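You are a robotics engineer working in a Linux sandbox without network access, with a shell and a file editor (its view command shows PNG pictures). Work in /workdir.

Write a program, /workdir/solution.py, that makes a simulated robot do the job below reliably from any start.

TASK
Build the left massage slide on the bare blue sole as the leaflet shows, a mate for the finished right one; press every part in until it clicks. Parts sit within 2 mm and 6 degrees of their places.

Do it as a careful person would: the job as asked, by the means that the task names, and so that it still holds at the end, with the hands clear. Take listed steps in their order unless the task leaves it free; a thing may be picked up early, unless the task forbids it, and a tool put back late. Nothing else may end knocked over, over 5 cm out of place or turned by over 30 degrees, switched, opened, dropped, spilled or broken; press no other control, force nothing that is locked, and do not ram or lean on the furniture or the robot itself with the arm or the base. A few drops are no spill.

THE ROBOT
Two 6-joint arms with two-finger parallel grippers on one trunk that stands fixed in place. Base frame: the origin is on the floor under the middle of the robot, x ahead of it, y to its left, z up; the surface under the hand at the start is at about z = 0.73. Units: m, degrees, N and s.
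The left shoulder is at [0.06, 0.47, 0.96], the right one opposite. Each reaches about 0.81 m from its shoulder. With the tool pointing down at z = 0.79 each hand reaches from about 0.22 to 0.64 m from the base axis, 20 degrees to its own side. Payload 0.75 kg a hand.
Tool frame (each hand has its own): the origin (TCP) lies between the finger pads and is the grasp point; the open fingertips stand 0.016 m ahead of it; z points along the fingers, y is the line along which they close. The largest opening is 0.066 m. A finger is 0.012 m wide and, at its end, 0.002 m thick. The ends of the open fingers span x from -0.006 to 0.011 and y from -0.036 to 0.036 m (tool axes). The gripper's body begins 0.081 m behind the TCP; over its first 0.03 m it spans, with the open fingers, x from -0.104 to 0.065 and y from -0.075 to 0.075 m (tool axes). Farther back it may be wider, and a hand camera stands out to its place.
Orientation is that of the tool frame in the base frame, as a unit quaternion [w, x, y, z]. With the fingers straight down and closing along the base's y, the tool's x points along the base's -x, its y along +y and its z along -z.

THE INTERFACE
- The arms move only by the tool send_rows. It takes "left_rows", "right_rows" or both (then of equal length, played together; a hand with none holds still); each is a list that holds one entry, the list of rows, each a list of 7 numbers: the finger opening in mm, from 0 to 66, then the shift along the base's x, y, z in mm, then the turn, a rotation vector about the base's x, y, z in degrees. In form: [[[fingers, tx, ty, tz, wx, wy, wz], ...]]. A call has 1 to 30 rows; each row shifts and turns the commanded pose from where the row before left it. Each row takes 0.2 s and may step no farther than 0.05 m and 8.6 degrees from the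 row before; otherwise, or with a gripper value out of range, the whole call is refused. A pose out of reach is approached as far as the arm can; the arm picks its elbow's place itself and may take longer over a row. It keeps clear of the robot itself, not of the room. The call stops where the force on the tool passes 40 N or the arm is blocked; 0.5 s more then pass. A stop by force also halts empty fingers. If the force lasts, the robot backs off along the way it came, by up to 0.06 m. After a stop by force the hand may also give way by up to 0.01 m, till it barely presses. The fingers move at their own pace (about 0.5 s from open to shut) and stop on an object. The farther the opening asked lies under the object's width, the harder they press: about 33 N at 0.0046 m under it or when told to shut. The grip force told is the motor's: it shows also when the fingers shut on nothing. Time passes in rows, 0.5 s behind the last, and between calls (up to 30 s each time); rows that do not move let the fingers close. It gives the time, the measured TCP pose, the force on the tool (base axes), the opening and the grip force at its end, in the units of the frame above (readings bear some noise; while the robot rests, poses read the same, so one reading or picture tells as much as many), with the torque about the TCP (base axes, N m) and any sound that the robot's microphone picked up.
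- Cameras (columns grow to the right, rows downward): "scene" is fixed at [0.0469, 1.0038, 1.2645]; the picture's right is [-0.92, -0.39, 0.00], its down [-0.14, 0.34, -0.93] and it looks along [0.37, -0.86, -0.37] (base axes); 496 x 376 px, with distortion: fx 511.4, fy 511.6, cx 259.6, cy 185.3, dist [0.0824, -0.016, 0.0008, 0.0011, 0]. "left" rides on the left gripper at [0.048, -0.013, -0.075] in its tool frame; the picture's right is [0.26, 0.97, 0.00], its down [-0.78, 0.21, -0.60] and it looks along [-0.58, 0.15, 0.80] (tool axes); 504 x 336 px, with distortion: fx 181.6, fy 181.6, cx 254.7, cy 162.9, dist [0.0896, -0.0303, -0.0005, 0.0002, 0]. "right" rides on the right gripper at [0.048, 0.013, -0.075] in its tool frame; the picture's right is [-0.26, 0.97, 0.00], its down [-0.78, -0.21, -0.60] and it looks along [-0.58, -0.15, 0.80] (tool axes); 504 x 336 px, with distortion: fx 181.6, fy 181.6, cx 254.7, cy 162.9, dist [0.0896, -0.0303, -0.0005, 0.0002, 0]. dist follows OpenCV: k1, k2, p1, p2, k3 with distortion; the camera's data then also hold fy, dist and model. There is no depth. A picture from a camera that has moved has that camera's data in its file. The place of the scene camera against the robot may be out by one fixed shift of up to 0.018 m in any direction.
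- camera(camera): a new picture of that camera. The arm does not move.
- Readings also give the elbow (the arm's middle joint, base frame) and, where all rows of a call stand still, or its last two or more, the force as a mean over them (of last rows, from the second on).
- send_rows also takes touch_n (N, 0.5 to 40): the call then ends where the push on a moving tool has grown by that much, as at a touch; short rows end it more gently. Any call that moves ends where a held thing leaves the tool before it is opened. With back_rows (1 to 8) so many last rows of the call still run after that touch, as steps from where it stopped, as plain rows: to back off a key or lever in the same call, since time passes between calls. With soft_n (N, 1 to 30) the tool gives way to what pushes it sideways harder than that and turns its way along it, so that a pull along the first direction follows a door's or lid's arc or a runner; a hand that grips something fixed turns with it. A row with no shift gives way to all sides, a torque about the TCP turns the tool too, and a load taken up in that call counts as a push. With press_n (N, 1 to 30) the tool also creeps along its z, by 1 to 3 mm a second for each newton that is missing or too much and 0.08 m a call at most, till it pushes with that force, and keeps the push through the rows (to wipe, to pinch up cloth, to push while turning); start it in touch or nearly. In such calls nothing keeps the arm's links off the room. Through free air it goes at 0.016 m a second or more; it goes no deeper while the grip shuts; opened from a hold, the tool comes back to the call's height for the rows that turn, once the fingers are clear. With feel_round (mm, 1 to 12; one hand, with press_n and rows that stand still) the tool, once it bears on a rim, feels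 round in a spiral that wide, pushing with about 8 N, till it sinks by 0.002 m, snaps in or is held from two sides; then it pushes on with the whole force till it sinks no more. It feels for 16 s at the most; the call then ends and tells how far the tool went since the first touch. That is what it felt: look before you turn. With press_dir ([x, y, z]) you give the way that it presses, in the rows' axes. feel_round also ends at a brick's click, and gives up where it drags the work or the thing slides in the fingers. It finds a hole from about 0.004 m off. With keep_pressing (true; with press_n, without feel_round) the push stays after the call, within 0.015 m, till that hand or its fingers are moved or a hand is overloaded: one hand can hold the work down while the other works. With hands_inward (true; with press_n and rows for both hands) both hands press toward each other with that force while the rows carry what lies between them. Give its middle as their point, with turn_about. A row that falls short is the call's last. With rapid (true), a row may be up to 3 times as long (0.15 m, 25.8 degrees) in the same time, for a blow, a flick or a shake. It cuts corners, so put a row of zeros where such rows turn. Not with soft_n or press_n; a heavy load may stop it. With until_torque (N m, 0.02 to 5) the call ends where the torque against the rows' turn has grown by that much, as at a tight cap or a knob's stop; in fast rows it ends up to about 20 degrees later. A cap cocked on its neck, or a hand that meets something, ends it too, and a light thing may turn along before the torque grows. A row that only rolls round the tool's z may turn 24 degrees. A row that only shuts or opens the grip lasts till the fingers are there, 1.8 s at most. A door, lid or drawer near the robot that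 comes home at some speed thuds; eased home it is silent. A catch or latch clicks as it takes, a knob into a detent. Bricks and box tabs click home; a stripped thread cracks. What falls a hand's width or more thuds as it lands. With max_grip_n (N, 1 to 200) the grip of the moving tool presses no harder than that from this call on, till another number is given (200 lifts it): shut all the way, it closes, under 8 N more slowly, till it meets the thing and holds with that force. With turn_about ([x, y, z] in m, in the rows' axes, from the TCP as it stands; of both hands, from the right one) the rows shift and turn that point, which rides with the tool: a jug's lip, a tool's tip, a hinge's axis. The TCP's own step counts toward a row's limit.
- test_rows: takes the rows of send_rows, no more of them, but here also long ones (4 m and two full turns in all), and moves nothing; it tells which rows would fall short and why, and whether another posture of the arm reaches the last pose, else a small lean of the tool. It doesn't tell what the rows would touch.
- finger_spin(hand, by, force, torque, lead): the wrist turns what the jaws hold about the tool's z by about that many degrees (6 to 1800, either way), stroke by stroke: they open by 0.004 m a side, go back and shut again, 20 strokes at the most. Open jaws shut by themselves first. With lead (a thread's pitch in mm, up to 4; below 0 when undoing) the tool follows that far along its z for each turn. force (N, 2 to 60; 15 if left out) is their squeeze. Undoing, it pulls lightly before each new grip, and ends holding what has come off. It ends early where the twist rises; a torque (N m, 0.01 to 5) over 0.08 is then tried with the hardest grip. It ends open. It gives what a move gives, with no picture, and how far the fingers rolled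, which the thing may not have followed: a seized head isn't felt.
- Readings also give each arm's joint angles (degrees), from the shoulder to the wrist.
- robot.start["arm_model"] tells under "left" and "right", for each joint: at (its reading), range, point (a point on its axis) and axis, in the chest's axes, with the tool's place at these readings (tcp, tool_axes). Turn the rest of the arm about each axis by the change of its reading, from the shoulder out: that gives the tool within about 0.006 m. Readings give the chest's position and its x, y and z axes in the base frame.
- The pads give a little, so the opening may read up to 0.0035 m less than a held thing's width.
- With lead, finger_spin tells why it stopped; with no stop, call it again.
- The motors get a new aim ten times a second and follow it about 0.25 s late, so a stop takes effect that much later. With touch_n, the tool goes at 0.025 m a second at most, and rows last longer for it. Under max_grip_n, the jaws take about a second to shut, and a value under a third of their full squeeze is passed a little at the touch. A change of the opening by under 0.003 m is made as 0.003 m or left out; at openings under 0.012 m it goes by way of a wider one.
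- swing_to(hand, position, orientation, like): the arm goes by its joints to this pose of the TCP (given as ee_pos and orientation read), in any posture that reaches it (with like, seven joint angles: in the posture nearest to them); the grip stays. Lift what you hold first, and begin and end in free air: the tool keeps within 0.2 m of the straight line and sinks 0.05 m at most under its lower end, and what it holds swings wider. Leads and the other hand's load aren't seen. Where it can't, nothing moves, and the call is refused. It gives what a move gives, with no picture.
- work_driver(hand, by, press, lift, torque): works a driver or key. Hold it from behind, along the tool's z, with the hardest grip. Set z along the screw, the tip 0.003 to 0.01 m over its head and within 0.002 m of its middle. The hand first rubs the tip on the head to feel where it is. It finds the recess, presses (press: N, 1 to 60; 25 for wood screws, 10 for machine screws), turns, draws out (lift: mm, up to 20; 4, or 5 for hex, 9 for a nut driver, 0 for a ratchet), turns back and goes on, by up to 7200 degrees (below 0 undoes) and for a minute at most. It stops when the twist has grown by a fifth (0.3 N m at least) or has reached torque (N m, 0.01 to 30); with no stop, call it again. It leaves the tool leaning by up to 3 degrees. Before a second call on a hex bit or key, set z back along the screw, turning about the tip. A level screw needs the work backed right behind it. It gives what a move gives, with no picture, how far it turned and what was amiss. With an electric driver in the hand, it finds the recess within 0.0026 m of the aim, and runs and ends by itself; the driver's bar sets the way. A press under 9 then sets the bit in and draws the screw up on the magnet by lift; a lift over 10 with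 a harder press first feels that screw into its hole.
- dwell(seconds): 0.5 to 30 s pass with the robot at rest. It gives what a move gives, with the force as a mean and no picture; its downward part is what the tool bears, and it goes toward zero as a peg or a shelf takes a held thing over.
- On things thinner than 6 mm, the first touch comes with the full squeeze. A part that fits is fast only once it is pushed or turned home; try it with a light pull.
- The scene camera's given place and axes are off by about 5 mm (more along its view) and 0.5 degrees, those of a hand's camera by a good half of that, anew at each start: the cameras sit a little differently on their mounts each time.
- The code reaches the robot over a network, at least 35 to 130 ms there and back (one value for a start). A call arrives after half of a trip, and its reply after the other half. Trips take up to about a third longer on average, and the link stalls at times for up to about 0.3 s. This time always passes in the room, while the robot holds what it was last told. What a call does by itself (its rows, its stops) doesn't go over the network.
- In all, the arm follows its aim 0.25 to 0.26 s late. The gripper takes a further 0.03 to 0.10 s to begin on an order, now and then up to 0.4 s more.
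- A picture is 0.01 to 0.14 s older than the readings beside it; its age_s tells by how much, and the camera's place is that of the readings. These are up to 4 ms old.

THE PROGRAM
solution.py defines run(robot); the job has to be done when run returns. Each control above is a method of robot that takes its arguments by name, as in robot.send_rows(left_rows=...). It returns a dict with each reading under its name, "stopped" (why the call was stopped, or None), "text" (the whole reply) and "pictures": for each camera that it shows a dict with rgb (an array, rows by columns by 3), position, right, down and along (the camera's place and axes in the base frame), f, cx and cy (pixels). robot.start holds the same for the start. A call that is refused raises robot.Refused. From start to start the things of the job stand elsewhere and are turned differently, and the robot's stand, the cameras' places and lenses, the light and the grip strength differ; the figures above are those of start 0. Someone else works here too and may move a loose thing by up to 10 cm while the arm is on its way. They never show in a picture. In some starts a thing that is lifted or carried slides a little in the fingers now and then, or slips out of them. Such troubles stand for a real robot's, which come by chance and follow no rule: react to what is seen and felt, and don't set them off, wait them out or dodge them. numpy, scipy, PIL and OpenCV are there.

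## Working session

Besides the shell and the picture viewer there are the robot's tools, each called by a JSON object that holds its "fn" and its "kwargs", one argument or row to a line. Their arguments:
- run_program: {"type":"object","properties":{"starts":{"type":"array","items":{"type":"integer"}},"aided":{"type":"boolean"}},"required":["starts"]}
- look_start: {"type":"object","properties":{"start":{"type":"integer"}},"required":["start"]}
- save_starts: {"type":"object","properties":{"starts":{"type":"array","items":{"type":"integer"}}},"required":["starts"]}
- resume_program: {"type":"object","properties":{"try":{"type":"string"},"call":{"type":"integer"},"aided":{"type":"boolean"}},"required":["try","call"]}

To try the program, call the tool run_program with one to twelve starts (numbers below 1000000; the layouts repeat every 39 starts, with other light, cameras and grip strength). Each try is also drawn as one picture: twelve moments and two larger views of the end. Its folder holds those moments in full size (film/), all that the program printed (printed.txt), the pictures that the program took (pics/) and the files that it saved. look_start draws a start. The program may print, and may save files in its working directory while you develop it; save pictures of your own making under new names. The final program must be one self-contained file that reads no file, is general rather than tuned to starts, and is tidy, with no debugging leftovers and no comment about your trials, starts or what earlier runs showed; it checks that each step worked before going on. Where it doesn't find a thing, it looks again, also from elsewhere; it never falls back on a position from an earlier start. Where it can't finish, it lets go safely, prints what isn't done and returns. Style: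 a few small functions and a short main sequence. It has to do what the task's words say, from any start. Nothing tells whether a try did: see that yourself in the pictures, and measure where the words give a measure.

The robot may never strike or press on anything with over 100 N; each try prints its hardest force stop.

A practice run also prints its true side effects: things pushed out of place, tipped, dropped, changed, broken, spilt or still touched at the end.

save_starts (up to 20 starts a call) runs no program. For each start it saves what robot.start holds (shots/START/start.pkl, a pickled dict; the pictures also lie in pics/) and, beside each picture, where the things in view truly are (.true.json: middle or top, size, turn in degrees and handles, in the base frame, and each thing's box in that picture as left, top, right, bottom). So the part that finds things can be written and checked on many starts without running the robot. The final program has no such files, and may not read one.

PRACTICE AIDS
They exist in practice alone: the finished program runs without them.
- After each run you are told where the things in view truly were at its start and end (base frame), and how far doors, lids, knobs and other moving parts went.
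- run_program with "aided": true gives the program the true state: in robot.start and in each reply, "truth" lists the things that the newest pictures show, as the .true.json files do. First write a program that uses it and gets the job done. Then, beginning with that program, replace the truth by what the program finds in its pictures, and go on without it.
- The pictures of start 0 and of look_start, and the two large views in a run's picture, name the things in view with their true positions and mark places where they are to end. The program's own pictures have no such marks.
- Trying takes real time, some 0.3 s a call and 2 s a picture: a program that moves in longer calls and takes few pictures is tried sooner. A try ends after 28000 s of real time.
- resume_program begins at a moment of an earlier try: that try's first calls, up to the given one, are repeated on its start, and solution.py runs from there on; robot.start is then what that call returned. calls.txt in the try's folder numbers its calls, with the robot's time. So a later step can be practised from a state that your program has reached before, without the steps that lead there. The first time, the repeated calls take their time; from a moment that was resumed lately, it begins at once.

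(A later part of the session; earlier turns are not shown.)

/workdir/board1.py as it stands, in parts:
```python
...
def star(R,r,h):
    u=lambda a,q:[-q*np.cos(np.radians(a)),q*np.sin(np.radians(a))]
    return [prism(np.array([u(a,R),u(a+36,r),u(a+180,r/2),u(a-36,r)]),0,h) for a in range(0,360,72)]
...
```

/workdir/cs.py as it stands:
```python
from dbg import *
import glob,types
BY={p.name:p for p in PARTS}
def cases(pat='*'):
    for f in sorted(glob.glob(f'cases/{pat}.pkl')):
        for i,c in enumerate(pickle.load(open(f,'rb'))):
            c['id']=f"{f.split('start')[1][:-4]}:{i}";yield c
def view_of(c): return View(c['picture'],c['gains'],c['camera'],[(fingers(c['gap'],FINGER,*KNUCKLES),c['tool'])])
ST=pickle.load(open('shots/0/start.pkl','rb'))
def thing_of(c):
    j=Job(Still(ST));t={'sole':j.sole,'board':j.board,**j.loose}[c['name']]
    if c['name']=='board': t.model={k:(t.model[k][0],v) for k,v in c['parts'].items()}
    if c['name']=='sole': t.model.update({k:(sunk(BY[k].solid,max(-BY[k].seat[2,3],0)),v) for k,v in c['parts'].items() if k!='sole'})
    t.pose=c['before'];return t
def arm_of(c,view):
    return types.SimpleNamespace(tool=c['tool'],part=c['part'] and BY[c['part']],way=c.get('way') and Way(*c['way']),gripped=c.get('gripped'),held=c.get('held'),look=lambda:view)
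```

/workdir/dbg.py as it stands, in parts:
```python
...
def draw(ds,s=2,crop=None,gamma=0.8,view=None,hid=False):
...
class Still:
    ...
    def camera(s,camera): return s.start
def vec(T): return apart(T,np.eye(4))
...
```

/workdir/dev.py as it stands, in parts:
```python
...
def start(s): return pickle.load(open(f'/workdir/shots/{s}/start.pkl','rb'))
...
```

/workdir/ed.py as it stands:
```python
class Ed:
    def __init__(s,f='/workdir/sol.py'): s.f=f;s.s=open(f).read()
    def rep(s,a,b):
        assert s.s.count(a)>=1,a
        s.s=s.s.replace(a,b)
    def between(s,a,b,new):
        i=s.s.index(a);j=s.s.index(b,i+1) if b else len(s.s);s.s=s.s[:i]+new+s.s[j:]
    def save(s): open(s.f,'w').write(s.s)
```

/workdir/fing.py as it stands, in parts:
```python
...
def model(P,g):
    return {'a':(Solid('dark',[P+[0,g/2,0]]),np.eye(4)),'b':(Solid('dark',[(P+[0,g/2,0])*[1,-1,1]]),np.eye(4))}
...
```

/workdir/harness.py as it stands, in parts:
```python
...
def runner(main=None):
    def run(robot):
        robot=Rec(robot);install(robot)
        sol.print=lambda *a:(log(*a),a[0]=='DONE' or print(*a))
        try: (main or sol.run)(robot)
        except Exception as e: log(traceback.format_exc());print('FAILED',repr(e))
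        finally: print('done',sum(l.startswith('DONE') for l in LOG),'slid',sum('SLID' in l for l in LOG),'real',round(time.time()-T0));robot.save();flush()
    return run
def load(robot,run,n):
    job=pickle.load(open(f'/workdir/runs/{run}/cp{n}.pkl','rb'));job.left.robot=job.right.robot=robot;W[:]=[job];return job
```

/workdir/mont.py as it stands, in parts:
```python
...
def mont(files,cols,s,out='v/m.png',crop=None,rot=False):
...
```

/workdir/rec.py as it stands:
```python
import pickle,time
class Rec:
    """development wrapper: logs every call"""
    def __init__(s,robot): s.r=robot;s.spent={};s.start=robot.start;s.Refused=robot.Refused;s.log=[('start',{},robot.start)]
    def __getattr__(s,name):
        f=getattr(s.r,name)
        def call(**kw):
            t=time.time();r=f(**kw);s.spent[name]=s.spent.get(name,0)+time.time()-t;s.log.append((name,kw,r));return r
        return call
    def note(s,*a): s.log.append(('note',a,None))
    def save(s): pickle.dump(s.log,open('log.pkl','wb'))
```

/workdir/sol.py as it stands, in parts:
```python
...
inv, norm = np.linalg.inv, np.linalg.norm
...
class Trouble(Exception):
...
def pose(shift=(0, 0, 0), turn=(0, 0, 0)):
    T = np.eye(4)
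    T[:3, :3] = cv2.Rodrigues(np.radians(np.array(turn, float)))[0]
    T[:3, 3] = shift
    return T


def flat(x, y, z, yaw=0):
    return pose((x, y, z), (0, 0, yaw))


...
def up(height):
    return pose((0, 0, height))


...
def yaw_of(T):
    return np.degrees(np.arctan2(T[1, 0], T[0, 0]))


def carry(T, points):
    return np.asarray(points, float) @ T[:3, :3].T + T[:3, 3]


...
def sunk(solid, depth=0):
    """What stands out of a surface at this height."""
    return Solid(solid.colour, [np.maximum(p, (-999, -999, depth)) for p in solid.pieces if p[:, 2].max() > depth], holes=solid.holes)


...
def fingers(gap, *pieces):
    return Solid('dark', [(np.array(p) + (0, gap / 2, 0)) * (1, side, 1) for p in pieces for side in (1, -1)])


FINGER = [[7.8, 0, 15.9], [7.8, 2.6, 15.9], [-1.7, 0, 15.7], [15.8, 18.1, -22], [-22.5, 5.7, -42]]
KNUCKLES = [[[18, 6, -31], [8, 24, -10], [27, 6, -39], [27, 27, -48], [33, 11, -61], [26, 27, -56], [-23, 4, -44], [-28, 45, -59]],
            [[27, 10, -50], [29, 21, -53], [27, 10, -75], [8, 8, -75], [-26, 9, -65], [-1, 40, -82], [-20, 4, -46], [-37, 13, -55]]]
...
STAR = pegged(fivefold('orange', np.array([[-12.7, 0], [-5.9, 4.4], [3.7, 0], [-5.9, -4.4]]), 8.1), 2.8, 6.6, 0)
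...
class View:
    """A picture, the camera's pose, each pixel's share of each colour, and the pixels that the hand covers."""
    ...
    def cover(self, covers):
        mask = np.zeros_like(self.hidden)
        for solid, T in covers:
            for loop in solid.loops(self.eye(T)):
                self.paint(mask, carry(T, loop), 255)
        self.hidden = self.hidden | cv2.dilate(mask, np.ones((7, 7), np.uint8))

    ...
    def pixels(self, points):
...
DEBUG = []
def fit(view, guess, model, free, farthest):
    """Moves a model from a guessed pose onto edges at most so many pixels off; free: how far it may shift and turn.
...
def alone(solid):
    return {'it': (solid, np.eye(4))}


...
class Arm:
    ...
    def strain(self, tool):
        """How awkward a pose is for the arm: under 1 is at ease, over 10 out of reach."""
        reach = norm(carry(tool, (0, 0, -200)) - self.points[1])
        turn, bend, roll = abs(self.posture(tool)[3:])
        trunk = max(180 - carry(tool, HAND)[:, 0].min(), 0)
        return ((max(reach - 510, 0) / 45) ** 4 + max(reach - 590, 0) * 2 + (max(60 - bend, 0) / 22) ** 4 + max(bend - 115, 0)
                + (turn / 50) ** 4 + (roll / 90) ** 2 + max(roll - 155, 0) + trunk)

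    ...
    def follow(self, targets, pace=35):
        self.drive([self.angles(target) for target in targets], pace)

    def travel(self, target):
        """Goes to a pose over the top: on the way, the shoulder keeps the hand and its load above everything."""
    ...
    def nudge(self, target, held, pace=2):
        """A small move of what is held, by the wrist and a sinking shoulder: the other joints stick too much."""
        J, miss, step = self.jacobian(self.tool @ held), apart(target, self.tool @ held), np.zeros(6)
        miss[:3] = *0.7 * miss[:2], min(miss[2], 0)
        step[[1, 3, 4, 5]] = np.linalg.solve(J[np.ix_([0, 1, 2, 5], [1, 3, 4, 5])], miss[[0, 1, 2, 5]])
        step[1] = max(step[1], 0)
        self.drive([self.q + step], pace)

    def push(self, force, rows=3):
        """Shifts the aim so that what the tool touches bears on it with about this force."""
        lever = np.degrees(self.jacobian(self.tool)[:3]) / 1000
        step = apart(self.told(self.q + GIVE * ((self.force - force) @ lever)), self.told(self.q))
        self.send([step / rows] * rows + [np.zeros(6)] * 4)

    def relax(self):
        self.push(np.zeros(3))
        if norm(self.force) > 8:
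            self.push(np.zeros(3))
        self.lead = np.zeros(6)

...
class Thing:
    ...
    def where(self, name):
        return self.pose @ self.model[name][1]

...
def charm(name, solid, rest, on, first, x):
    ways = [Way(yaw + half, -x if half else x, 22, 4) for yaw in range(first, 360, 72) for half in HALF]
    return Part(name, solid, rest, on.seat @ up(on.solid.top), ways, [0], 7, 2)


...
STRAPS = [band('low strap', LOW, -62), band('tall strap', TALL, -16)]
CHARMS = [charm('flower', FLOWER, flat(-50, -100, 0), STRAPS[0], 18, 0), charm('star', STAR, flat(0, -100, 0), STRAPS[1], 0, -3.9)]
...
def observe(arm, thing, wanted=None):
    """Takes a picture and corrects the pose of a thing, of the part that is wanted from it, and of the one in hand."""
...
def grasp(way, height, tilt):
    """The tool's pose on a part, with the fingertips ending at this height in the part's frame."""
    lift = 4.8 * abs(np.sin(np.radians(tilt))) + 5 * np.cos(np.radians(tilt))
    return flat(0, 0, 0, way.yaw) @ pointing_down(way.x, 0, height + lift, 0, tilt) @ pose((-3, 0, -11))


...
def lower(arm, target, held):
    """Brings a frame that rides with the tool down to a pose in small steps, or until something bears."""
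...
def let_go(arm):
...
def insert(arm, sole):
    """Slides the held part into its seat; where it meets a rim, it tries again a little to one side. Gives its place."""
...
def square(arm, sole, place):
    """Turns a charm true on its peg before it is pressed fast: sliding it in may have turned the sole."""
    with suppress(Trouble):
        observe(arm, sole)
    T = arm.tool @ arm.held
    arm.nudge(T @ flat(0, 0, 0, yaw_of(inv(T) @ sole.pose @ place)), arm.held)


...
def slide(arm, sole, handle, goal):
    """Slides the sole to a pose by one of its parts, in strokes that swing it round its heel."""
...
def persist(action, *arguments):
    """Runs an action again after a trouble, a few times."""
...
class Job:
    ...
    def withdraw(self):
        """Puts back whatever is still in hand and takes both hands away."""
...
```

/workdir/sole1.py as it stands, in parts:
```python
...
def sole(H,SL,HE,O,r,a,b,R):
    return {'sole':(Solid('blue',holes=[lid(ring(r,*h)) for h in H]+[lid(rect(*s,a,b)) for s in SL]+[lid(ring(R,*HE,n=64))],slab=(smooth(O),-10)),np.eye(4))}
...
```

```bash
cd /workdir; for r in 027_start81 027_start97 029_start145 029_start148; do echo $r; sed -n '/mount star/,$p' runs/$r/log.txt | cut -c1-330 | awk '/grip 0/{f=1} f{print} /== move_sole/{g=1} g&&/see sole/{exit}'; echo; done
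```

```text
027_start81
    grip 0 gap 0.0 tcp 507.6 111.1 768.2 F3 
    push 0: tcp 507.6 111.1 768.1 F4 
    grip 33 gap 33.0 tcp 507.7 111.4 767.6 F1 
the grip on the board missed: trying again
plan star w 24 tilt 20 q 44.2 49.8 71.2 -22.9 47.7 58.5
  see board 518.9 217.6 749.3 2.2 -1.5 -3.1 d127 [0.93 n256]
  see board 517.8 215.5 749.4 2.0 -1.2 -2.9 d128 [0.89 n218]
  see board 517.4 214.5 749.4 1.9 -1.3 -2.8 d129 [0.90 n208]
    nudge tcp 514.2 114.2 765.9 F2 | tcp 513.7 114.2 763.7 F2 
    grip 0 gap 22.0 tcp 513.7 113.8 763.8 F4 
  see board 516.7 214.0 749.4 1.9 -1.2 -2.6 d130 [0.81 n125]
  see sole 396.1 -19.8 746.8 -93.8 -3.0 -2.3 d131 [0.32 n60] [0.91 n1294] rel 4.3 2.9 63.7 -2.1 -0.5 -1.2 | slip -0.0 0.5 0.6 0.1 -0.0 -1.1
  see sole 392.9 -21.6 747.1 -94.0 -2.8 -2.1 d132 [0.34 n59] [0.89 n1239] rel -2.8 3.1 16.3 -0.4 0.8 0.4 | slip -0.0 0.6 0.5 0.1 -0.0 -1.0
  see sole 392.6 -22.6 747.0 -94.1 -2.9 -2.1 d133 [0.33 n58] [0.88 n1192] rel 0.6 -0.1 13.0 0.1 -0.0 0.3 | slip 0.0 0.4 0.5 0.1 -0.1 -0.7
    nudge -1.2 0.0 11.0 F2 | 0.2 -2.1 9.4 F2 | -0.2 0.4 8.6 F2 | -0.9 -0.6 7.1 F1 | -0.9 -0.5 7.0 F3 | 0.6 1.4 7.1 F4 | 0.4 1.2 7.0 F4 | -0.8 -0.5 6.5 F2 | -0.7 -0.5 6.3 F2 | -0.4 -0.7 4.4 F2 | -0.0 0.1 4.1 F3 | 0.5 -0.1 2.4 F3 
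    push 8: 0.7 0.1 2.1 F10 | 14: 0.6 0.3 2.0 F14 | 20: 0.1 0.1 1.1 F18 heard: snap| 0: 0.0 -0.3 1.2 F6 | 0: -0.2 -0.5 1.3 F-3 
    grip 33 gap 32.8 tcp 372.9 -18.1 825.3 F-2 
DONE star
== move_sole  after call 627 real 1581
plan tall strap w 34 tilt 5 q 53.9 45.6 65.9 2.9 64.3 -33.1
    follow err -5.5 -3.6 -14.5 -1.4 1.2 0.1 tcp 367.9 -25.6 867.2 F0  q 54.7 38.8 68.8 1.7 66.6 -32.0
  see sole 384.4 -32.4 749.0 -92.1 3.2 -0.9 d134 [0.93 n1649]

027_start97
    grip 0 gap 0.0 tcp 573.8 108.5 764.4 F1 
    push 0: tcp 574.8 107.3 766.6 F2 
    grip 33 gap 33.0 tcp 574.9 107.4 766.6 F1 
the grip on the board missed: trying again
plan star w 24 tilt 35 q 44.9 62.6 50.5 -40.8 57.1 81.1
  match board 0.72 576.5 216.3 751.0 24.0 -0.5 -3.7 
  see board 576.5 216.3 751.0 24.0 -0.5 -3.7 d130 [0.74 n251]
  match board 0.69 576.7 215.2 750.8 24.1 -0.4 -3.8 
  see board 576.7 215.2 750.8 24.1 -0.4 -3.8 d131 [0.71 n220]
    follow err -3.3 0.3 20.3 -0.7 -0.3 -0.2 tcp 605.9 119.4 796.5 F3 left hand out of reach, approached as far as the arm can: row 2 (row 2: joint 2 at its end (1 is at the shoulder); short by 0.006 m and 0.0 degrees) q 42.7 70.1 29.4 -36.9 70.5 75.4
  match board 0.7 577.2 215.5 750.8 24.2 -0.3 -4.0 
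  see board 577.2 215.5 750.8 24.2 -0.3 -4.0 d132 [0.72 n225]
    follow err -4.3 0.6 19.5 -0.9 -0.5 -0.4 tcp 605.5 120.0 787.5 F2 left hand out of reach, approached as far as the arm can: row 6 (row 6: joint 2 at its end (1 is at the shoulder); short by 0.004 m and 0.0 degrees) q 42.7 70.4 30.7 -37.2 69.2 76.4
    nudge tcp 607.7 120.5 782.7 F1 | tcp 608.6 121.8 778.6 F1 | tcp 608.3 120.2 774.1 F0 | tcp 608.9 120.4 772.9 F1 | tcp 609.0 119.7 771.5 F1 | tcp 608.7 119.8 769.7 F1 | tcp 609.9 120.4 769.8 F1 | tcp 608.4 121.1 765.7 F0 left hand out of reach, approached as far as the arm can: row 2 (row 2: joint 2 at its end (1 is at the sh
    grip 0 gap 21.9 tcp 610.8 119.6 765.2 F6 
  match board 0.54 570.7 210.6 749.8 24.0 -1.5 -3.8 
  see board 577.2 215.5 750.8 24.2 -0.3 -4.0 d133 [0.56 n124]
    push 0: tcp 609.2 108.9 772.0 F1 | 0: tcp 610.2 111.5 771.9 F2 
    grip 33 gap 33.0 tcp 611.4 113.1 771.9 F1 
the board is not where it was: trying again
  match board 0.94 567.8 223.2 738.3 24.6 -0.1 -3.6 d134 [0.96 n293]
plan star w 24 tilt 40 q 43.1 66.7 44.4 -43.5 59.8 87.2
  match board 0.62 579.6 211.7 750.7 24.8 -0.2 -3.9 
  see board 571.3 209.8 751.5 24.4 -1.3 -2.6 d135 [0.65 n231]
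  match board 0.55 584.5 211.8 750.7 24.5 -0.4 -5.0 
  see board 571.3 209.8 751.5 24.4 -1.3 -2.6 d136 [0.58 n211]
the board is not where it was: trying again
  match board 0.84 567.7 223.2 739.2 24.6 0.0 -3.5 d137 [0.85 n344]
plan star w 24 tilt 40 q 43.1 66.7 44.3 -43.5 59.8 87.3
  match board 0.62 575.3 210.4 750.7 24.7 -0.6 -3.2 
  see board 571.0 209.5 751.0 24.5 -1.2 -2.6 d138 [0.71 n229]
  match board 0.63 585.0 211.9 750.3 24.7 -0.4 -5.0 
  see board 584.2 211.6 750.4 24.7 -0.5 -4.9 d139 [0.66 n220]
    follow err -11.5 -1.4 19.7 -1.9 -0.4 -0.3 tcp 605.1 113.8 793.4 F1 left hand out of reach, approached as far as the arm can: row 2 (row 2: joint 2 at its end (1 is at the shoulder); short by 0.004 m and 0.0 degrees) q 44.4 70.6 31.3 -42.9 68.9 80.7
  match board 0.63 583.5 211.7 750.4 24.8 -0.5 -4.7 
  see board 584.1 211.9 750.3 24.7 -0.4 -4.7 d140 [0.65 n227]
    follow err -14.9 9.0 1.0 -0.9 -0.2 -0.6 tcp 601.8 124.6 766.9 F-1  q 44.0 70.0 37.9 -44.9 64.7 84.3
    nudge tcp 613.2 117.5 772.3 F2 | tcp 613.9 116.9 768.1 F2 | tcp 615.0 117.4 767.4 F4 | tcp 616.4 116.4 767.3 F5 | tcp 616.5 116.5 767.3 F8 
    grip 0 gap 16.5 tcp 619.8 117.1 769.3 F7 
    STOPPED stopped in row 4 (left hand): the held thing left the tool; the commanded pose is now the measured one | tcp 616.6 108.1 774.1 F1 stopped in row 4 (left hand): the held thing left the tool; the commanded pose is now the measured one gap 0.0
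    push 0: tcp 616.6 108.1 774.1 F1 stopped in row 4 (left hand): the held thing left the tool; the commanded pose is now the measured one
    grip 33 gap 33.0 tcp 616.8 108.0 774.6 F-0 
the grip on the board missed: trying again
plan star w 24 tilt 35 q 37.1 61.2 52.9 -29.1 39.3 42.9
  see board 566.5 213.9 752.0 21.4 0.6 -2.3 d141 [0.95 n139]
  see board 569.0 209.4 746.6 21.9 -0.9 -3.3 d142 [0.78 n206]
  see board 568.2 207.5 746.6 22.1 -1.2 -3.2 d143 [0.83 n187]
    nudge tcp 605.3 112.6 763.7 F2 | tcp 603.5 112.4 763.0 F1 | tcp 604.6 113.6 763.1 F2 | tcp 604.3 113.7 762.6 F2 | tcp 603.9 114.4 760.4 F4 
    grip 0 gap 22.2 tcp 603.1 114.1 760.6 F4 
  see board 569.2 206.1 745.8 22.7 -1.7 -3.3 d144 [0.90 n124]
  see sole 402.7 -32.8 743.2 -95.1 -1.1 -2.5 d145 [0.86 n59] [0.89 n638] rel -0.2 -1.1 56.5 -3.1 -0.6 0.6 | slip 0.1 0.1 0.2 -0.3 -0.2 1.6
  see sole 401.4 -33.5 743.9 -95.2 -1.4 -2.6 d146 [0.80 n60] [0.82 n745] rel -1.3 3.0 24.3 -0.1 -0.4 0.2 | slip 0.3 0.1 0.0 -0.3 -0.2 1.6
  see sole 401.0 -34.4 744.4 -95.2 -1.4 -2.4 d147 [0.80 n60] [0.83 n674] rel -0.4 -0.4 13.8 0.2 0.1 -0.0 | slip 0.3 0.1 0.0 -0.2 -0.1 1.6
    nudge -0.4 -0.4 10.2 F2 | -0.4 -1.2 7.1 F2 | -0.4 -0.9 5.8 F1 | -0.2 -0.6 5.8 F2 | 0.7 0.3 5.2 F3 | 1.3 -0.1 4.9 F3 | 0.8 -0.8 3.5 F1 | 0.4 -1.1 1.8 F2 
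    push 8: 0.4 -1.0 -0.2 F10 | 14: 0.7 -0.8 -0.1 F9 | 20: 0.4 -0.9 -1.0 F20 heard: snap| 0: 0.2 -1.6 -1.1 F2 
    grip 33 gap 33.0 tcp 384.7 -33.7 820.7 F3 
DONE star
== move_sole  after call 697 real 1726
plan tall strap w 34 tilt 0 q 53.5 48.1 61.0 0.0 70.9 -31.2
    follow err -6.8 1.3 -15.6 -1.2 1.3 0.2 tcp 377.0 -31.3 863.4 F-1  q 53.9 42.8 62.0 0.6 74.2 -31.2
  see sole 402.6 -30.7 749.5 -90.8 -2.2 -0.7 d148 [0.93 n1657]

029_start145
    grip 0 gap 22.7 tcp 514.7 85.5 762.3 F3 
  turn star -2.5
  see board 477.5 179.0 741.8 25.2 -0.1 0.3 d124 [0.94 n65]
  see sole 390.6 -40.7 750.5 -94.0 -0.2 0.2 d125 [0.78 n69] [0.87 n1212] rel 2.0 0.2 53.6 -2.7 -0.7 0.6 | slip 0.7 -0.1 0.1 0.1 -0.2 0.7
  see sole 390.8 -40.5 750.3 -93.9 -0.2 0.2 d126 [0.83 n70] [0.85 n1198] rel -1.6 2.2 24.6 0.1 0.2 -0.2 | slip 0.6 -0.2 0.2 0.1 -0.3 0.4
  see sole 390.9 -40.5 750.2 -93.9 -0.3 -0.0 d127 [0.83 n69] [0.83 n69] rel 0.5 -0.2 12.8 -0.4 0.1 -0.2 | slip 0.7 -0.2 0.2 0.1 -0.3 0.2
    nudge 0.8 0.8 11.3 F3 | 0.3 0.2 10.2 F3 | -2.2 -1.9 5.9 F2 | 0.2 -1.0 6.1 F2 | -0.2 -1.1 5.0 F3 | -0.1 -1.1 4.9 F4 | 1.1 0.3 2.1 F2 
    push 8: 0.6 0.1 0.4 F7 | 14: 0.1 0.2 -1.0 F13 | 20: 0.4 0.2 -2.0 F18 heard: snap| 0: 0.2 0.1 -1.8 F3 | 0: -0.0 0.6 -1.6 F-1 
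    grip 33 gap 33.6 tcp 375.1 -32.7 827.5 F-1 
DONE star
== move_sole  after call 611 real 1788 offsets -1.0 0.0 -0.1 3.4 1.7 -2.1 | 0.6 0.1 0.1 -2.1 1.2 -0.5
    follow err 1.1 -3.6 14.2 1.4 -1.0 -0.5 tcp 301.1 356.4 974.2 F0  q 26.4 -15.0 122.7 -1.7 72.1 26.5
plan tall strap w 34 tilt 0 q 54.0 45.6 65.7 0.0 68.6 -32.1
    follow err -6.8 -4.2 -14.5 -1.4 1.5 0.1 tcp 368.0 -40.6 870.5 F0  q 54.3 41.8 62.5 0.1 77.6 -32.0
  see sole 395.3 -40.0 750.6 -93.8 -0.1 0.2 d128 [0.95 n1864]

029_start148
    grip 0 gap 22.3 tcp 521.2 90.1 761.9 F3 
  turn star -1.4
  see board 492.6 187.0 741.4 19.6 -0.0 0.3 d124 [0.98 n61]
  see sole 403.6 -44.8 750.1 -91.7 -0.2 0.1 d125 [0.61 n69] [0.87 n1263] rel 1.8 0.6 51.8 -2.9 0.8 -0.1 | slip 1.1 -0.8 0.2 0.0 -0.2 -1.0
  see sole 403.8 -44.4 749.7 -91.7 -0.2 0.1 d126 [0.61 n69] [0.87 n1224] rel 0.1 2.6 27.0 0.4 -0.1 0.1 | slip 1.1 -0.8 0.2 0.0 -0.2 -0.8
  see sole 403.7 -44.5 749.8 -91.5 -0.3 0.1 d127 [0.51 n67] [0.83 n1246] rel -0.4 -2.6 11.4 -0.5 0.2 0.6 | slip 1.1 -0.7 0.1 0.0 -0.2 -0.2
    nudge -0.9 -0.6 10.6 F2 | 0.4 -0.3 9.8 F2 | -0.6 -1.1 6.3 F2 | -0.6 -0.5 5.1 F2 | -0.5 -0.4 5.0 F3 | 1.2 1.2 5.3 F4 | -0.2 0.3 3.9 F3 | 0.1 0.5 2.4 F2 
    push 8: -0.3 -0.1 0.9 F6 | 14: -0.4 0.1 -0.7 F14 | 20: -0.4 0.5 -1.4 F20 heard: snap| 0: -0.8 -0.0 -1.6 F6 | 0: -0.6 -0.1 -1.7 F0 
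    grip 33 gap 33.5 tcp 387.0 -36.5 826.6 F-1 
DONE star
== move_sole  after call 602 real 1742 offsets -1.1 -0.1 0.1 3.8 -2.6 2.0 | -0.4 -0.1 -0.0 1.4 1.7 2.5
plan tall strap w 34 tilt 0 q 52.6 46.4 64.2 0.0 69.3 -35.9
    follow err 1.2 -1.1 -14.7 -1.3 1.6 -0.3 tcp 388.6 -42.0 870.0 F-1  q 52.4 44.5 57.6 0.1 79.8 -35.9
  see sole 391.1 -41.1 750.2 -92.7 -0.0 0.4 d128 [0.94 n1573]
```

```bash
cd /workdir; cat > q14.py <<'EOF'
import pickle,sys
for r in '029_start145','029_start148','027_start97','027_start81':
    C=pickle.load(open(f'cases/{r}.pkl','rb'))
    c=[c for c in C if c['part']=='star'][-1]
    L=[e for e in pickle.load(open(f'runs/{r}/log.pkl','rb')) if e[0]!='note']
    i=c['call']
    j=next(k for k in range(i,len(L)) if L[k][0]=='send_rows' and L[k][1]['left_rows'][0][0][0]>20)
    print(r,'picture call',i-1,L[i-1][0],'release',j, L[i-1][2]['time'])
    pickle.dump(dict(calls=[(n,k) for n,k,_ in L[i:j+2]],case={k:v for k,v in c.items()},told=L[i-1][2]),open(f'star_{r}.pkl','wb'))
EOF
python q14.py; grep -n "^59[0-9] " runs/029_start145/calls.txt
cat > solution.py <<'EOF'
import sys,pickle,glob; sys.path.insert(0,'/workdir')
import numpy as np
def run(robot):
    ds=[pickle.load(open(f,'rb')) for f in glob.glob('/workdir/star_*.pkl')]
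    d=min(ds,key=lambda d:np.abs(np.subtract(d['told']['left_ee_pos'],robot.start['left_ee_pos'])).sum())
    print(d['told']['left_ee_pos'],robot.start['left_ee_pos'])
    out=[robot.camera(camera='left')]
    for n,k in d['calls']:
        r=getattr(robot,n)(**k);p=robot.camera(camera='left');p['move']={a:b for a,b in r.items() if a!='pictures'};out.append(p)
    pickle.dump((d,out),open('probe.pkl','wb'))
EOF
```

```text
590:590 954.8 s camera
591:591 958.7 s send_rows
592:592 964.6 s send_rows
593:593 964.7 s camera
594:594 967.3 s send_rows
595:595 967.3 s camera
596:596 969.8 s send_rows
597:597 969.8 s camera
598:598 972.1 s send_rows
599:599 973.4 s send_rowsTraceback (most recent call last):
  File "/workdir/q14.py", line 8, in <module>
    print(r,'picture call',i-1,L[i-1][0],'release',j, L[i-1][2]['time'])
                                                      ~~~~~~~~~^^^^^^^^
KeyError: 'time'
```

```bash
cd /workdir; sed -i "s/, L\[i-1\]\[2\]\['time'\])/, list(L[i-1][2])[:4])/" q14.py; python q14.py
```

```text
029_start145 picture call 597 camera release 610 ['stopped', 'text', 'taken', 'pictures']
029_start148 picture call 587 camera release 601 ['stopped', 'text', 'taken', 'pictures']Traceback (most recent call last):
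  File "/workdir/q14.py", line 6, in <module>
    i=c['call']
      ~^^^^^^^^
KeyError: 'call'
```

```bash
cd /workdir; sed -i "s/,'027_start97','027_start81'//; s/told=L\[i-1\]\[2\]/told=L[i-2][2]/" q14.py; python q14.py
```

```text
029_start145 picture call 597 camera release 610 ['stopped', 'text', 'taken', 'pictures']
029_start148 picture call 587 camera release 601 ['stopped', 'text', 'taken', 'pictures']
```

{"fn": "resume_program", "kwargs": {
  "try": "029_start145",
  "call": 596
}}

```text
start 145: the program ran to its end; ended at 994 s after 29 calls; force stops 0; side effects: none; picture: runs/033_start145/film.png
truly, at the start (base frame, m): bare blue sole middle [0.52, -0.137, 0.74], turned -180.0 degrees; heel cushion middle [0.63, -0.338, 0.74], turned 163.0 degrees; arch pad middle [0.563, 0.253, 0.743], turned -154.0 degrees; toe ridge middle [0.602, 0.138, 0.742], turned -154.0 degrees; red massage stud middle [0.42, 0.206, 0.743], turned -154.0 degrees; yellow massage stud middle [0.465, 0.228, 0.743], turned -154.0 degrees; red massage stud middle [0.441, 0.161, 0.743], turned -154.0 degrees; yellow massage stud middle [0.486, 0.183, 0.743], turned -154.0 degrees; green massage stud middle [0.51, 0.249, 0.743], turned -154.0 degrees; yellow massage stud middle [0.508, 0.138, 0.743], turned -154.0 degrees; green massage stud middle [0.531, 0.204, 0.743], turned -154.0 degrees; red massage stud middle [0.463, 0.116, 0.743], turned -154.0 degrees; green massage stud middle [0.553, 0.159, 0.743], turned -154.0 degrees; low slide strap middle [0.497, -0.344, 0.756], turned -160.0 degrees; tall slide strap middle [0.444, -0.45, 0.764], turned -155.0 degrees; flower charm middle [0.484, 0.071, 0.742], turned -154.0 degrees
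truly, at the end (base frame, m): bare blue sole middle [0.397, -0.036, 0.74], turned 86.0 degrees; heel cushion middle [0.49, -0.042, 0.749], turned 70.0 degrees; arch pad middle [0.42, -0.02, 0.752], turned -94.0 degrees; toe ridge middle [0.294, -0.026, 0.751], turned -94.0 degrees; red massage stud middle [0.417, -0.057, 0.751], turned 105.0 degrees; yellow massage stud middle [0.357, -0.005, 0.751], turned 115.0 degrees; red massage stud middle [0.326, -0.003, 0.751], turned -175.0 degrees; yellow massage stud middle [0.353, -0.061, 0.751], turned 116.0 degrees; green massage stud middle [0.355, -0.033, 0.751], turned -134.0 degrees; yellow massage stud middle [0.324, -0.031, 0.751], turned 147.0 degrees; green massage stud middle [0.447, -0.059, 0.751], turned 115.0 degrees; red massage stud middle [0.322, -0.059, 0.751], turned 127.0 degrees; green massage stud middle [0.387, -0.055, 0.751], turned 136.0 degrees; low slide strap middle [0.337, -0.032, 0.767], turned -95.0 degrees; tall slide strap middle [0.383, -0.035, 0.774], turned -94.0 degrees; flower charm middle [0.337, -0.031, 0.794], turned 87.0 degrees
[0.376, -0.0362, 0.8408] [0.3762, -0.0362, 0.8409]
```

```bash
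cd /workdir; cat > q15.py <<'EOF'
from cs import *
import sol,sys
d,out=pickle.load(open(sys.argv[1]+'/probe.pkl','rb'));c=d['case']
thing=thing_of(c);thing.pose=c['after'];mount=inv(c['tool'])@c['camera']
def told(r):
    w,*v=r['left_orientation'];return pose(np.multiply(r['left_ee_pos'],1000),Rotation.from_quat([*v,w]).as_rotvec(True))
corr=inv(told(d['told']))@c['tool'];ims=[];held=c['held'];star=BY['star']
for p in out[:-1]:
    m=p.get('move',d['told']);tool=told(m)@corr;gap=m['left_finger_gap']*1000
    v=View(p['pictures']['left'],c['gains'],tool@mount,[(fingers(gap,FINGER,*KNUCKLES),tool)])
    v.share['orange']=v.share['orange']+v.share['pale']*(v.rgb[...,0]>1.07*v.rgb[...,1])
    sol.DEBUG.clear()
    s,T=fit(v,tool@held,alone(sunk(STAR)),(1.5,1.5,1.5,2,4,8),6);D=sol.DEBUG[-1]
    v.cover([(STAR,T)])
    s2,S=fit(v,thing.pose,thing.model,(20,20,10,4,4,5),14)
    print(f'{s:.2f} in hand',vec(inv(c['held'])@inv(tool)@T),f'{s2:.2f} sole',round(yaw_of(S),1),'rel',vec(inv(S@star.seat)@T),'F',m.get('left_mean force',m['left_contact_force']),round(gap,1),'snap' in m['text'])
    u,w=v.pixels(carry(tool@held,[[0,0,3]]))[0].astype(int)
    f=f'v/t{len(ims)}.png';cv2.imwrite(f,draw(D,5,crop=(u-33,w-30,u+33,w+27)));ims.append(f)
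mont(ims,5,1)
EOF
python q15.py runs/033_start145
```

```text
0.88 in hand [-0.14  0.13  0.18  1.61 -0.19  0.63] 0.79 sole -94.0 rel [ 0.31 -0.06 12.94  1.19 -0.17  0.4 ] F [0.36, -0.26, 2.57] 22.4 False
0.90 in hand [-0.18  0.06  0.2   1.46 -0.35  0.58] 0.81 sole -93.9 rel [ 0.81  0.91 11.76  1.26 -0.39  0.78] F [1.13, -0.67, 2.65] 22.4 False
0.88 in hand [-0.24  0.14  0.24  1.34 -0.37  0.4 ] 0.79 sole -94.0 rel [-0.33 -0.18  9.92  1.09 -0.35  0.3 ] F [0.5, -0.95, 2.36] 22.4 False
0.83 in hand [-0.16  0.17  0.19  1.32 -0.28 -0.02] 0.80 sole -94.0 rel [-1.87 -1.72  7.21  0.81  0.07 -0.14] F [0.75, -0.49, 2.71] 22.4 False
0.80 in hand [-0.38  0.17  0.33  1.12 -0.41 -0.55] 0.80 sole -94.0 rel [-0.62 -1.24  5.84  0.62 -0.44 -0.46] F [-2.43, 3.44, 2.76] 22.4 False
0.70 in hand [-0.08  0.42  0.1   0.62 -0.44 -1.97] 0.80 sole -94.0 rel [-0.37 -0.37  5.1   0.54 -0.25 -2.04] F [-1.53, 2.31, 2.46] 22.4 False
0.69 in hand [-0.27  0.22  0.26  0.32 -0.2  -1.67] 0.81 sole -93.9 rel [-0.11 -0.54  4.11  0.26 -0.04 -1.69] F [-1.8, 2.71, 3.12] 22.4 False
0.86 in hand [-0.11  0.18  0.2   1.03 -0.29  0.13] 0.81 sole -94.0 rel [ 0.36  0.05  1.81  1.08 -0.15  0.24] F [-2.45, 3.62, 2.48] 22.4 False
0.86 in hand [-0.38  0.08  0.37  0.76 -0.33 -0.09] 0.80 sole -94.0 rel [-0.09 -0.08  0.64  0.88 -0.07  0.1 ] F [0.16, -0.77, 6.6] 22.4 False
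0.76 in hand [0.08 0.02 0.64 0.04 0.06 1.07] 0.81 sole -94.1 rel [ 0.14  0.22 -0.03  0.43  0.37  1.15] F [1.17, -1.95, 12.77] 22.4 False
0.72 in hand [-0.2  -0.14  1.25 -0.3  -1.46  2.94] 0.81 sole -94.1 rel [-0.01  0.02 -0.66  0.11 -1.07  2.81] F [0.45, -0.66, 18.45] 22.4 True
0.76 in hand [-0.15 -0.11  1.23 -0.33 -1.24  2.8 ] 0.81 sole -94.1 rel [ 0.09  0.04 -0.66 -0.02 -0.72  2.81] F [5.37, -6.99, 3.76] 22.4 False
0.73 in hand [-0.24 -0.12  1.19 -0.4  -0.63  2.61] 0.82 sole -93.9 rel [ 0.07  0.06 -0.67 -0.28 -0.37  2.63] F [3.5, -4.73, -0.77] 22.4 False
0.80 in hand [ 0.59 -0.4   0.41 -0.6  -0.32  2.76] 0.81 sole -94.0 rel [ 1.12  0.21 -1.28 -0.41 -0.08  2.87] F [4.02, -5.17, -0.67] 33.6 False
```

View /workdir/v/m.png

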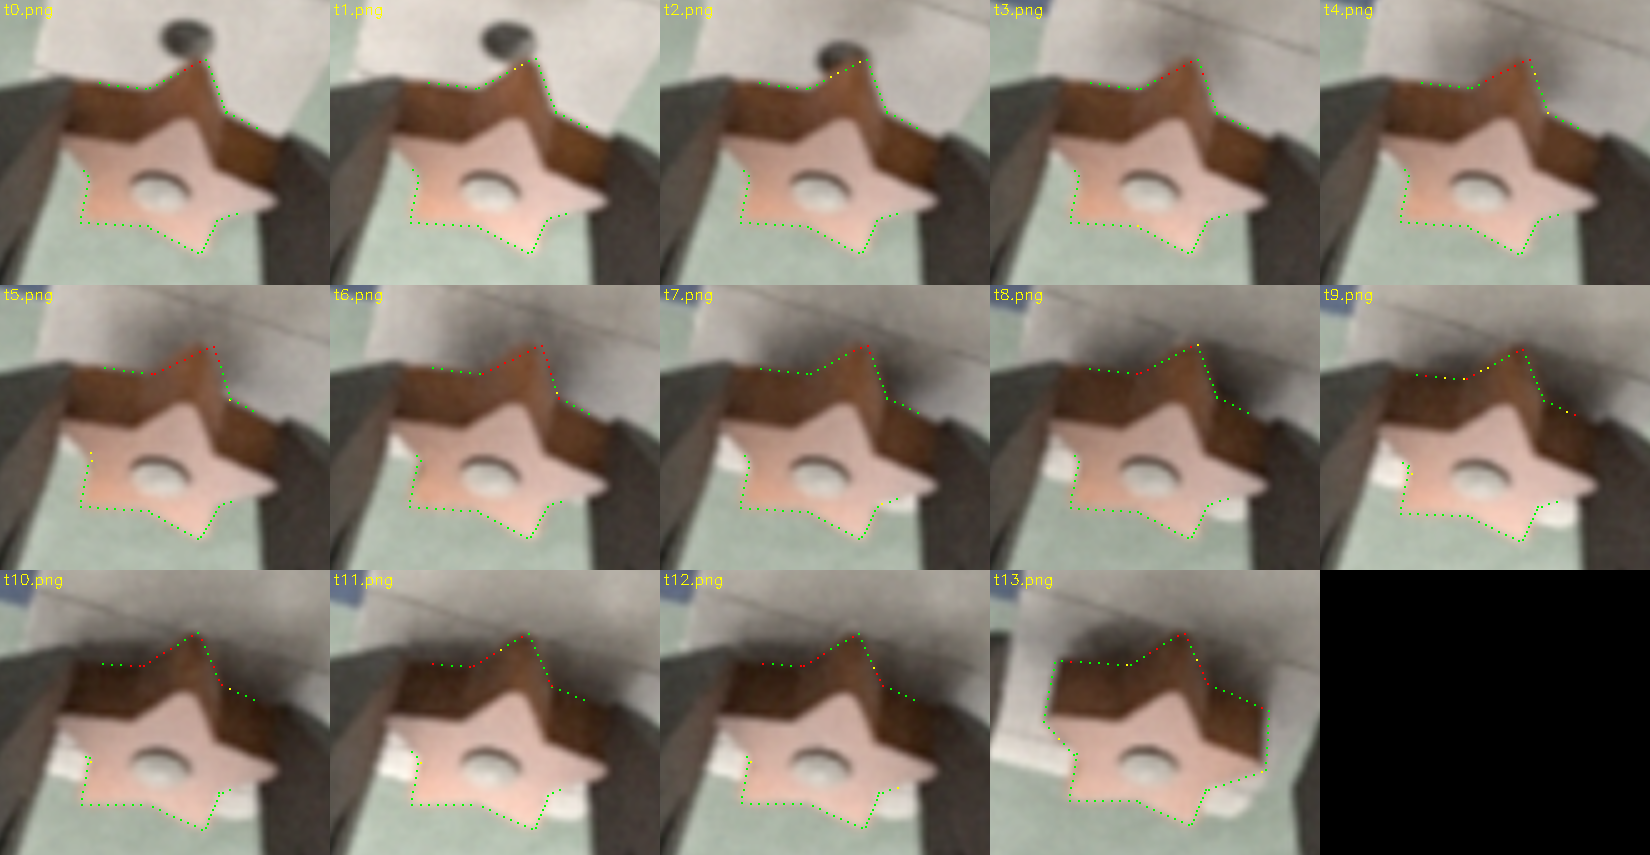

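```bash
cd /workdir; cat > e4.py <<'EOF'
from ed import Ed
e=Ed()
e.between("def square(arm, sole, place):","def slide(arm",'''def square(arm, sole, place):
    """Turns a charm true on its peg, since sliding it in may have turned the sole, and lets it down as far as it goes."""
    with suppress(Trouble):
        observe(arm, sole)
    T = arm.tool @ arm.held
    arm.nudge(T @ flat(0, 0, 0, yaw_of(inv(T) @ sole.pose @ place)), arm.held)
    arm.push(np.array([0, 0, 7]))


def touch(arm, sole, part):
    """Sets the fingertips on top of a charm that stands in its hole."""
    tips = min((grasp(way._replace(x=0), part.solid.top, 0) for way in part.ways), key=lambda T: arm.strain(sole.where(part.name) @ T))
    arm.opening = 4
    arm.travel(up(40) @ sole.where(part.name) @ tips)
    for height in 18, 8:
        observe(arm, sole, part)
        arm.follow([up(height) @ sole.where(part.name) @ tips], pace=height / 2)
    observe(arm, sole)
    lower(arm, sole.where(part.name) @ tips @ up(13), up(16))


def press(arm, part, clicks):
    """Pushes down, harder and harder, until more clicks have been heard than these."""
    for force in 8, 14, 20, 26, 31, 35, 37:
        arm.push(np.array([0, 0, force]))
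        if arm.clicks > clicks:
            return
    arm.relax()
    arm.follow([up(25) @ arm.tool], pace=4)
    raise Trouble(f'the {part.name} does not click')


''')
e.rep("""            square(arm, self.sole, place)
        press(arm, clicks)
        self.sole.model[part.name] = sunk(part.solid, max(-part.seat[2, 3], 0)), place
        self.loose.pop(part.name, None)
        let_go(arm)
""","""            square(arm, self.sole, place)
        else:
            press(arm, part, clicks)
        self.sole.model[part.name] = sunk(part.solid, max(-part.seat[2, 3], 0)), place
        self.loose.pop(part.name, None)
        let_go(arm)
        if part in CHARMS:
            touch(arm, self.sole, part)
            press(arm, part, clicks)
            arm.relax()
            arm.follow([up(25) @ arm.tool], pace=4)
            observe(arm, self.sole, part)
""")
e.rep("STRAPS[0], 18, 0), charm(","STRAPS[0], -2.2), charm(")
e.rep("STRAPS[1], 0, -3.9)","STRAPS[1], -3.9)")
e.rep("def charm(name, solid, rest, on, first, x):","def charm(name, solid, rest, on, x):")
e.rep("range(first, 360, 72)","range(0, 360, 72)")
e.save()
EOF
python e4.py
cat > solution.py <<'EOF'
import sys; sys.path.insert(0,'/workdir')
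import harness, sol
from sol import *
def main(robot):
    job=Job(robot)
    sol.persist(job.survey)
    for part in STRAPS+CHARMS:
        sol.persist(job.mount,part)
    job.withdraw()
run=harness.runner(main)
EOF
```

```text
(no output)
```

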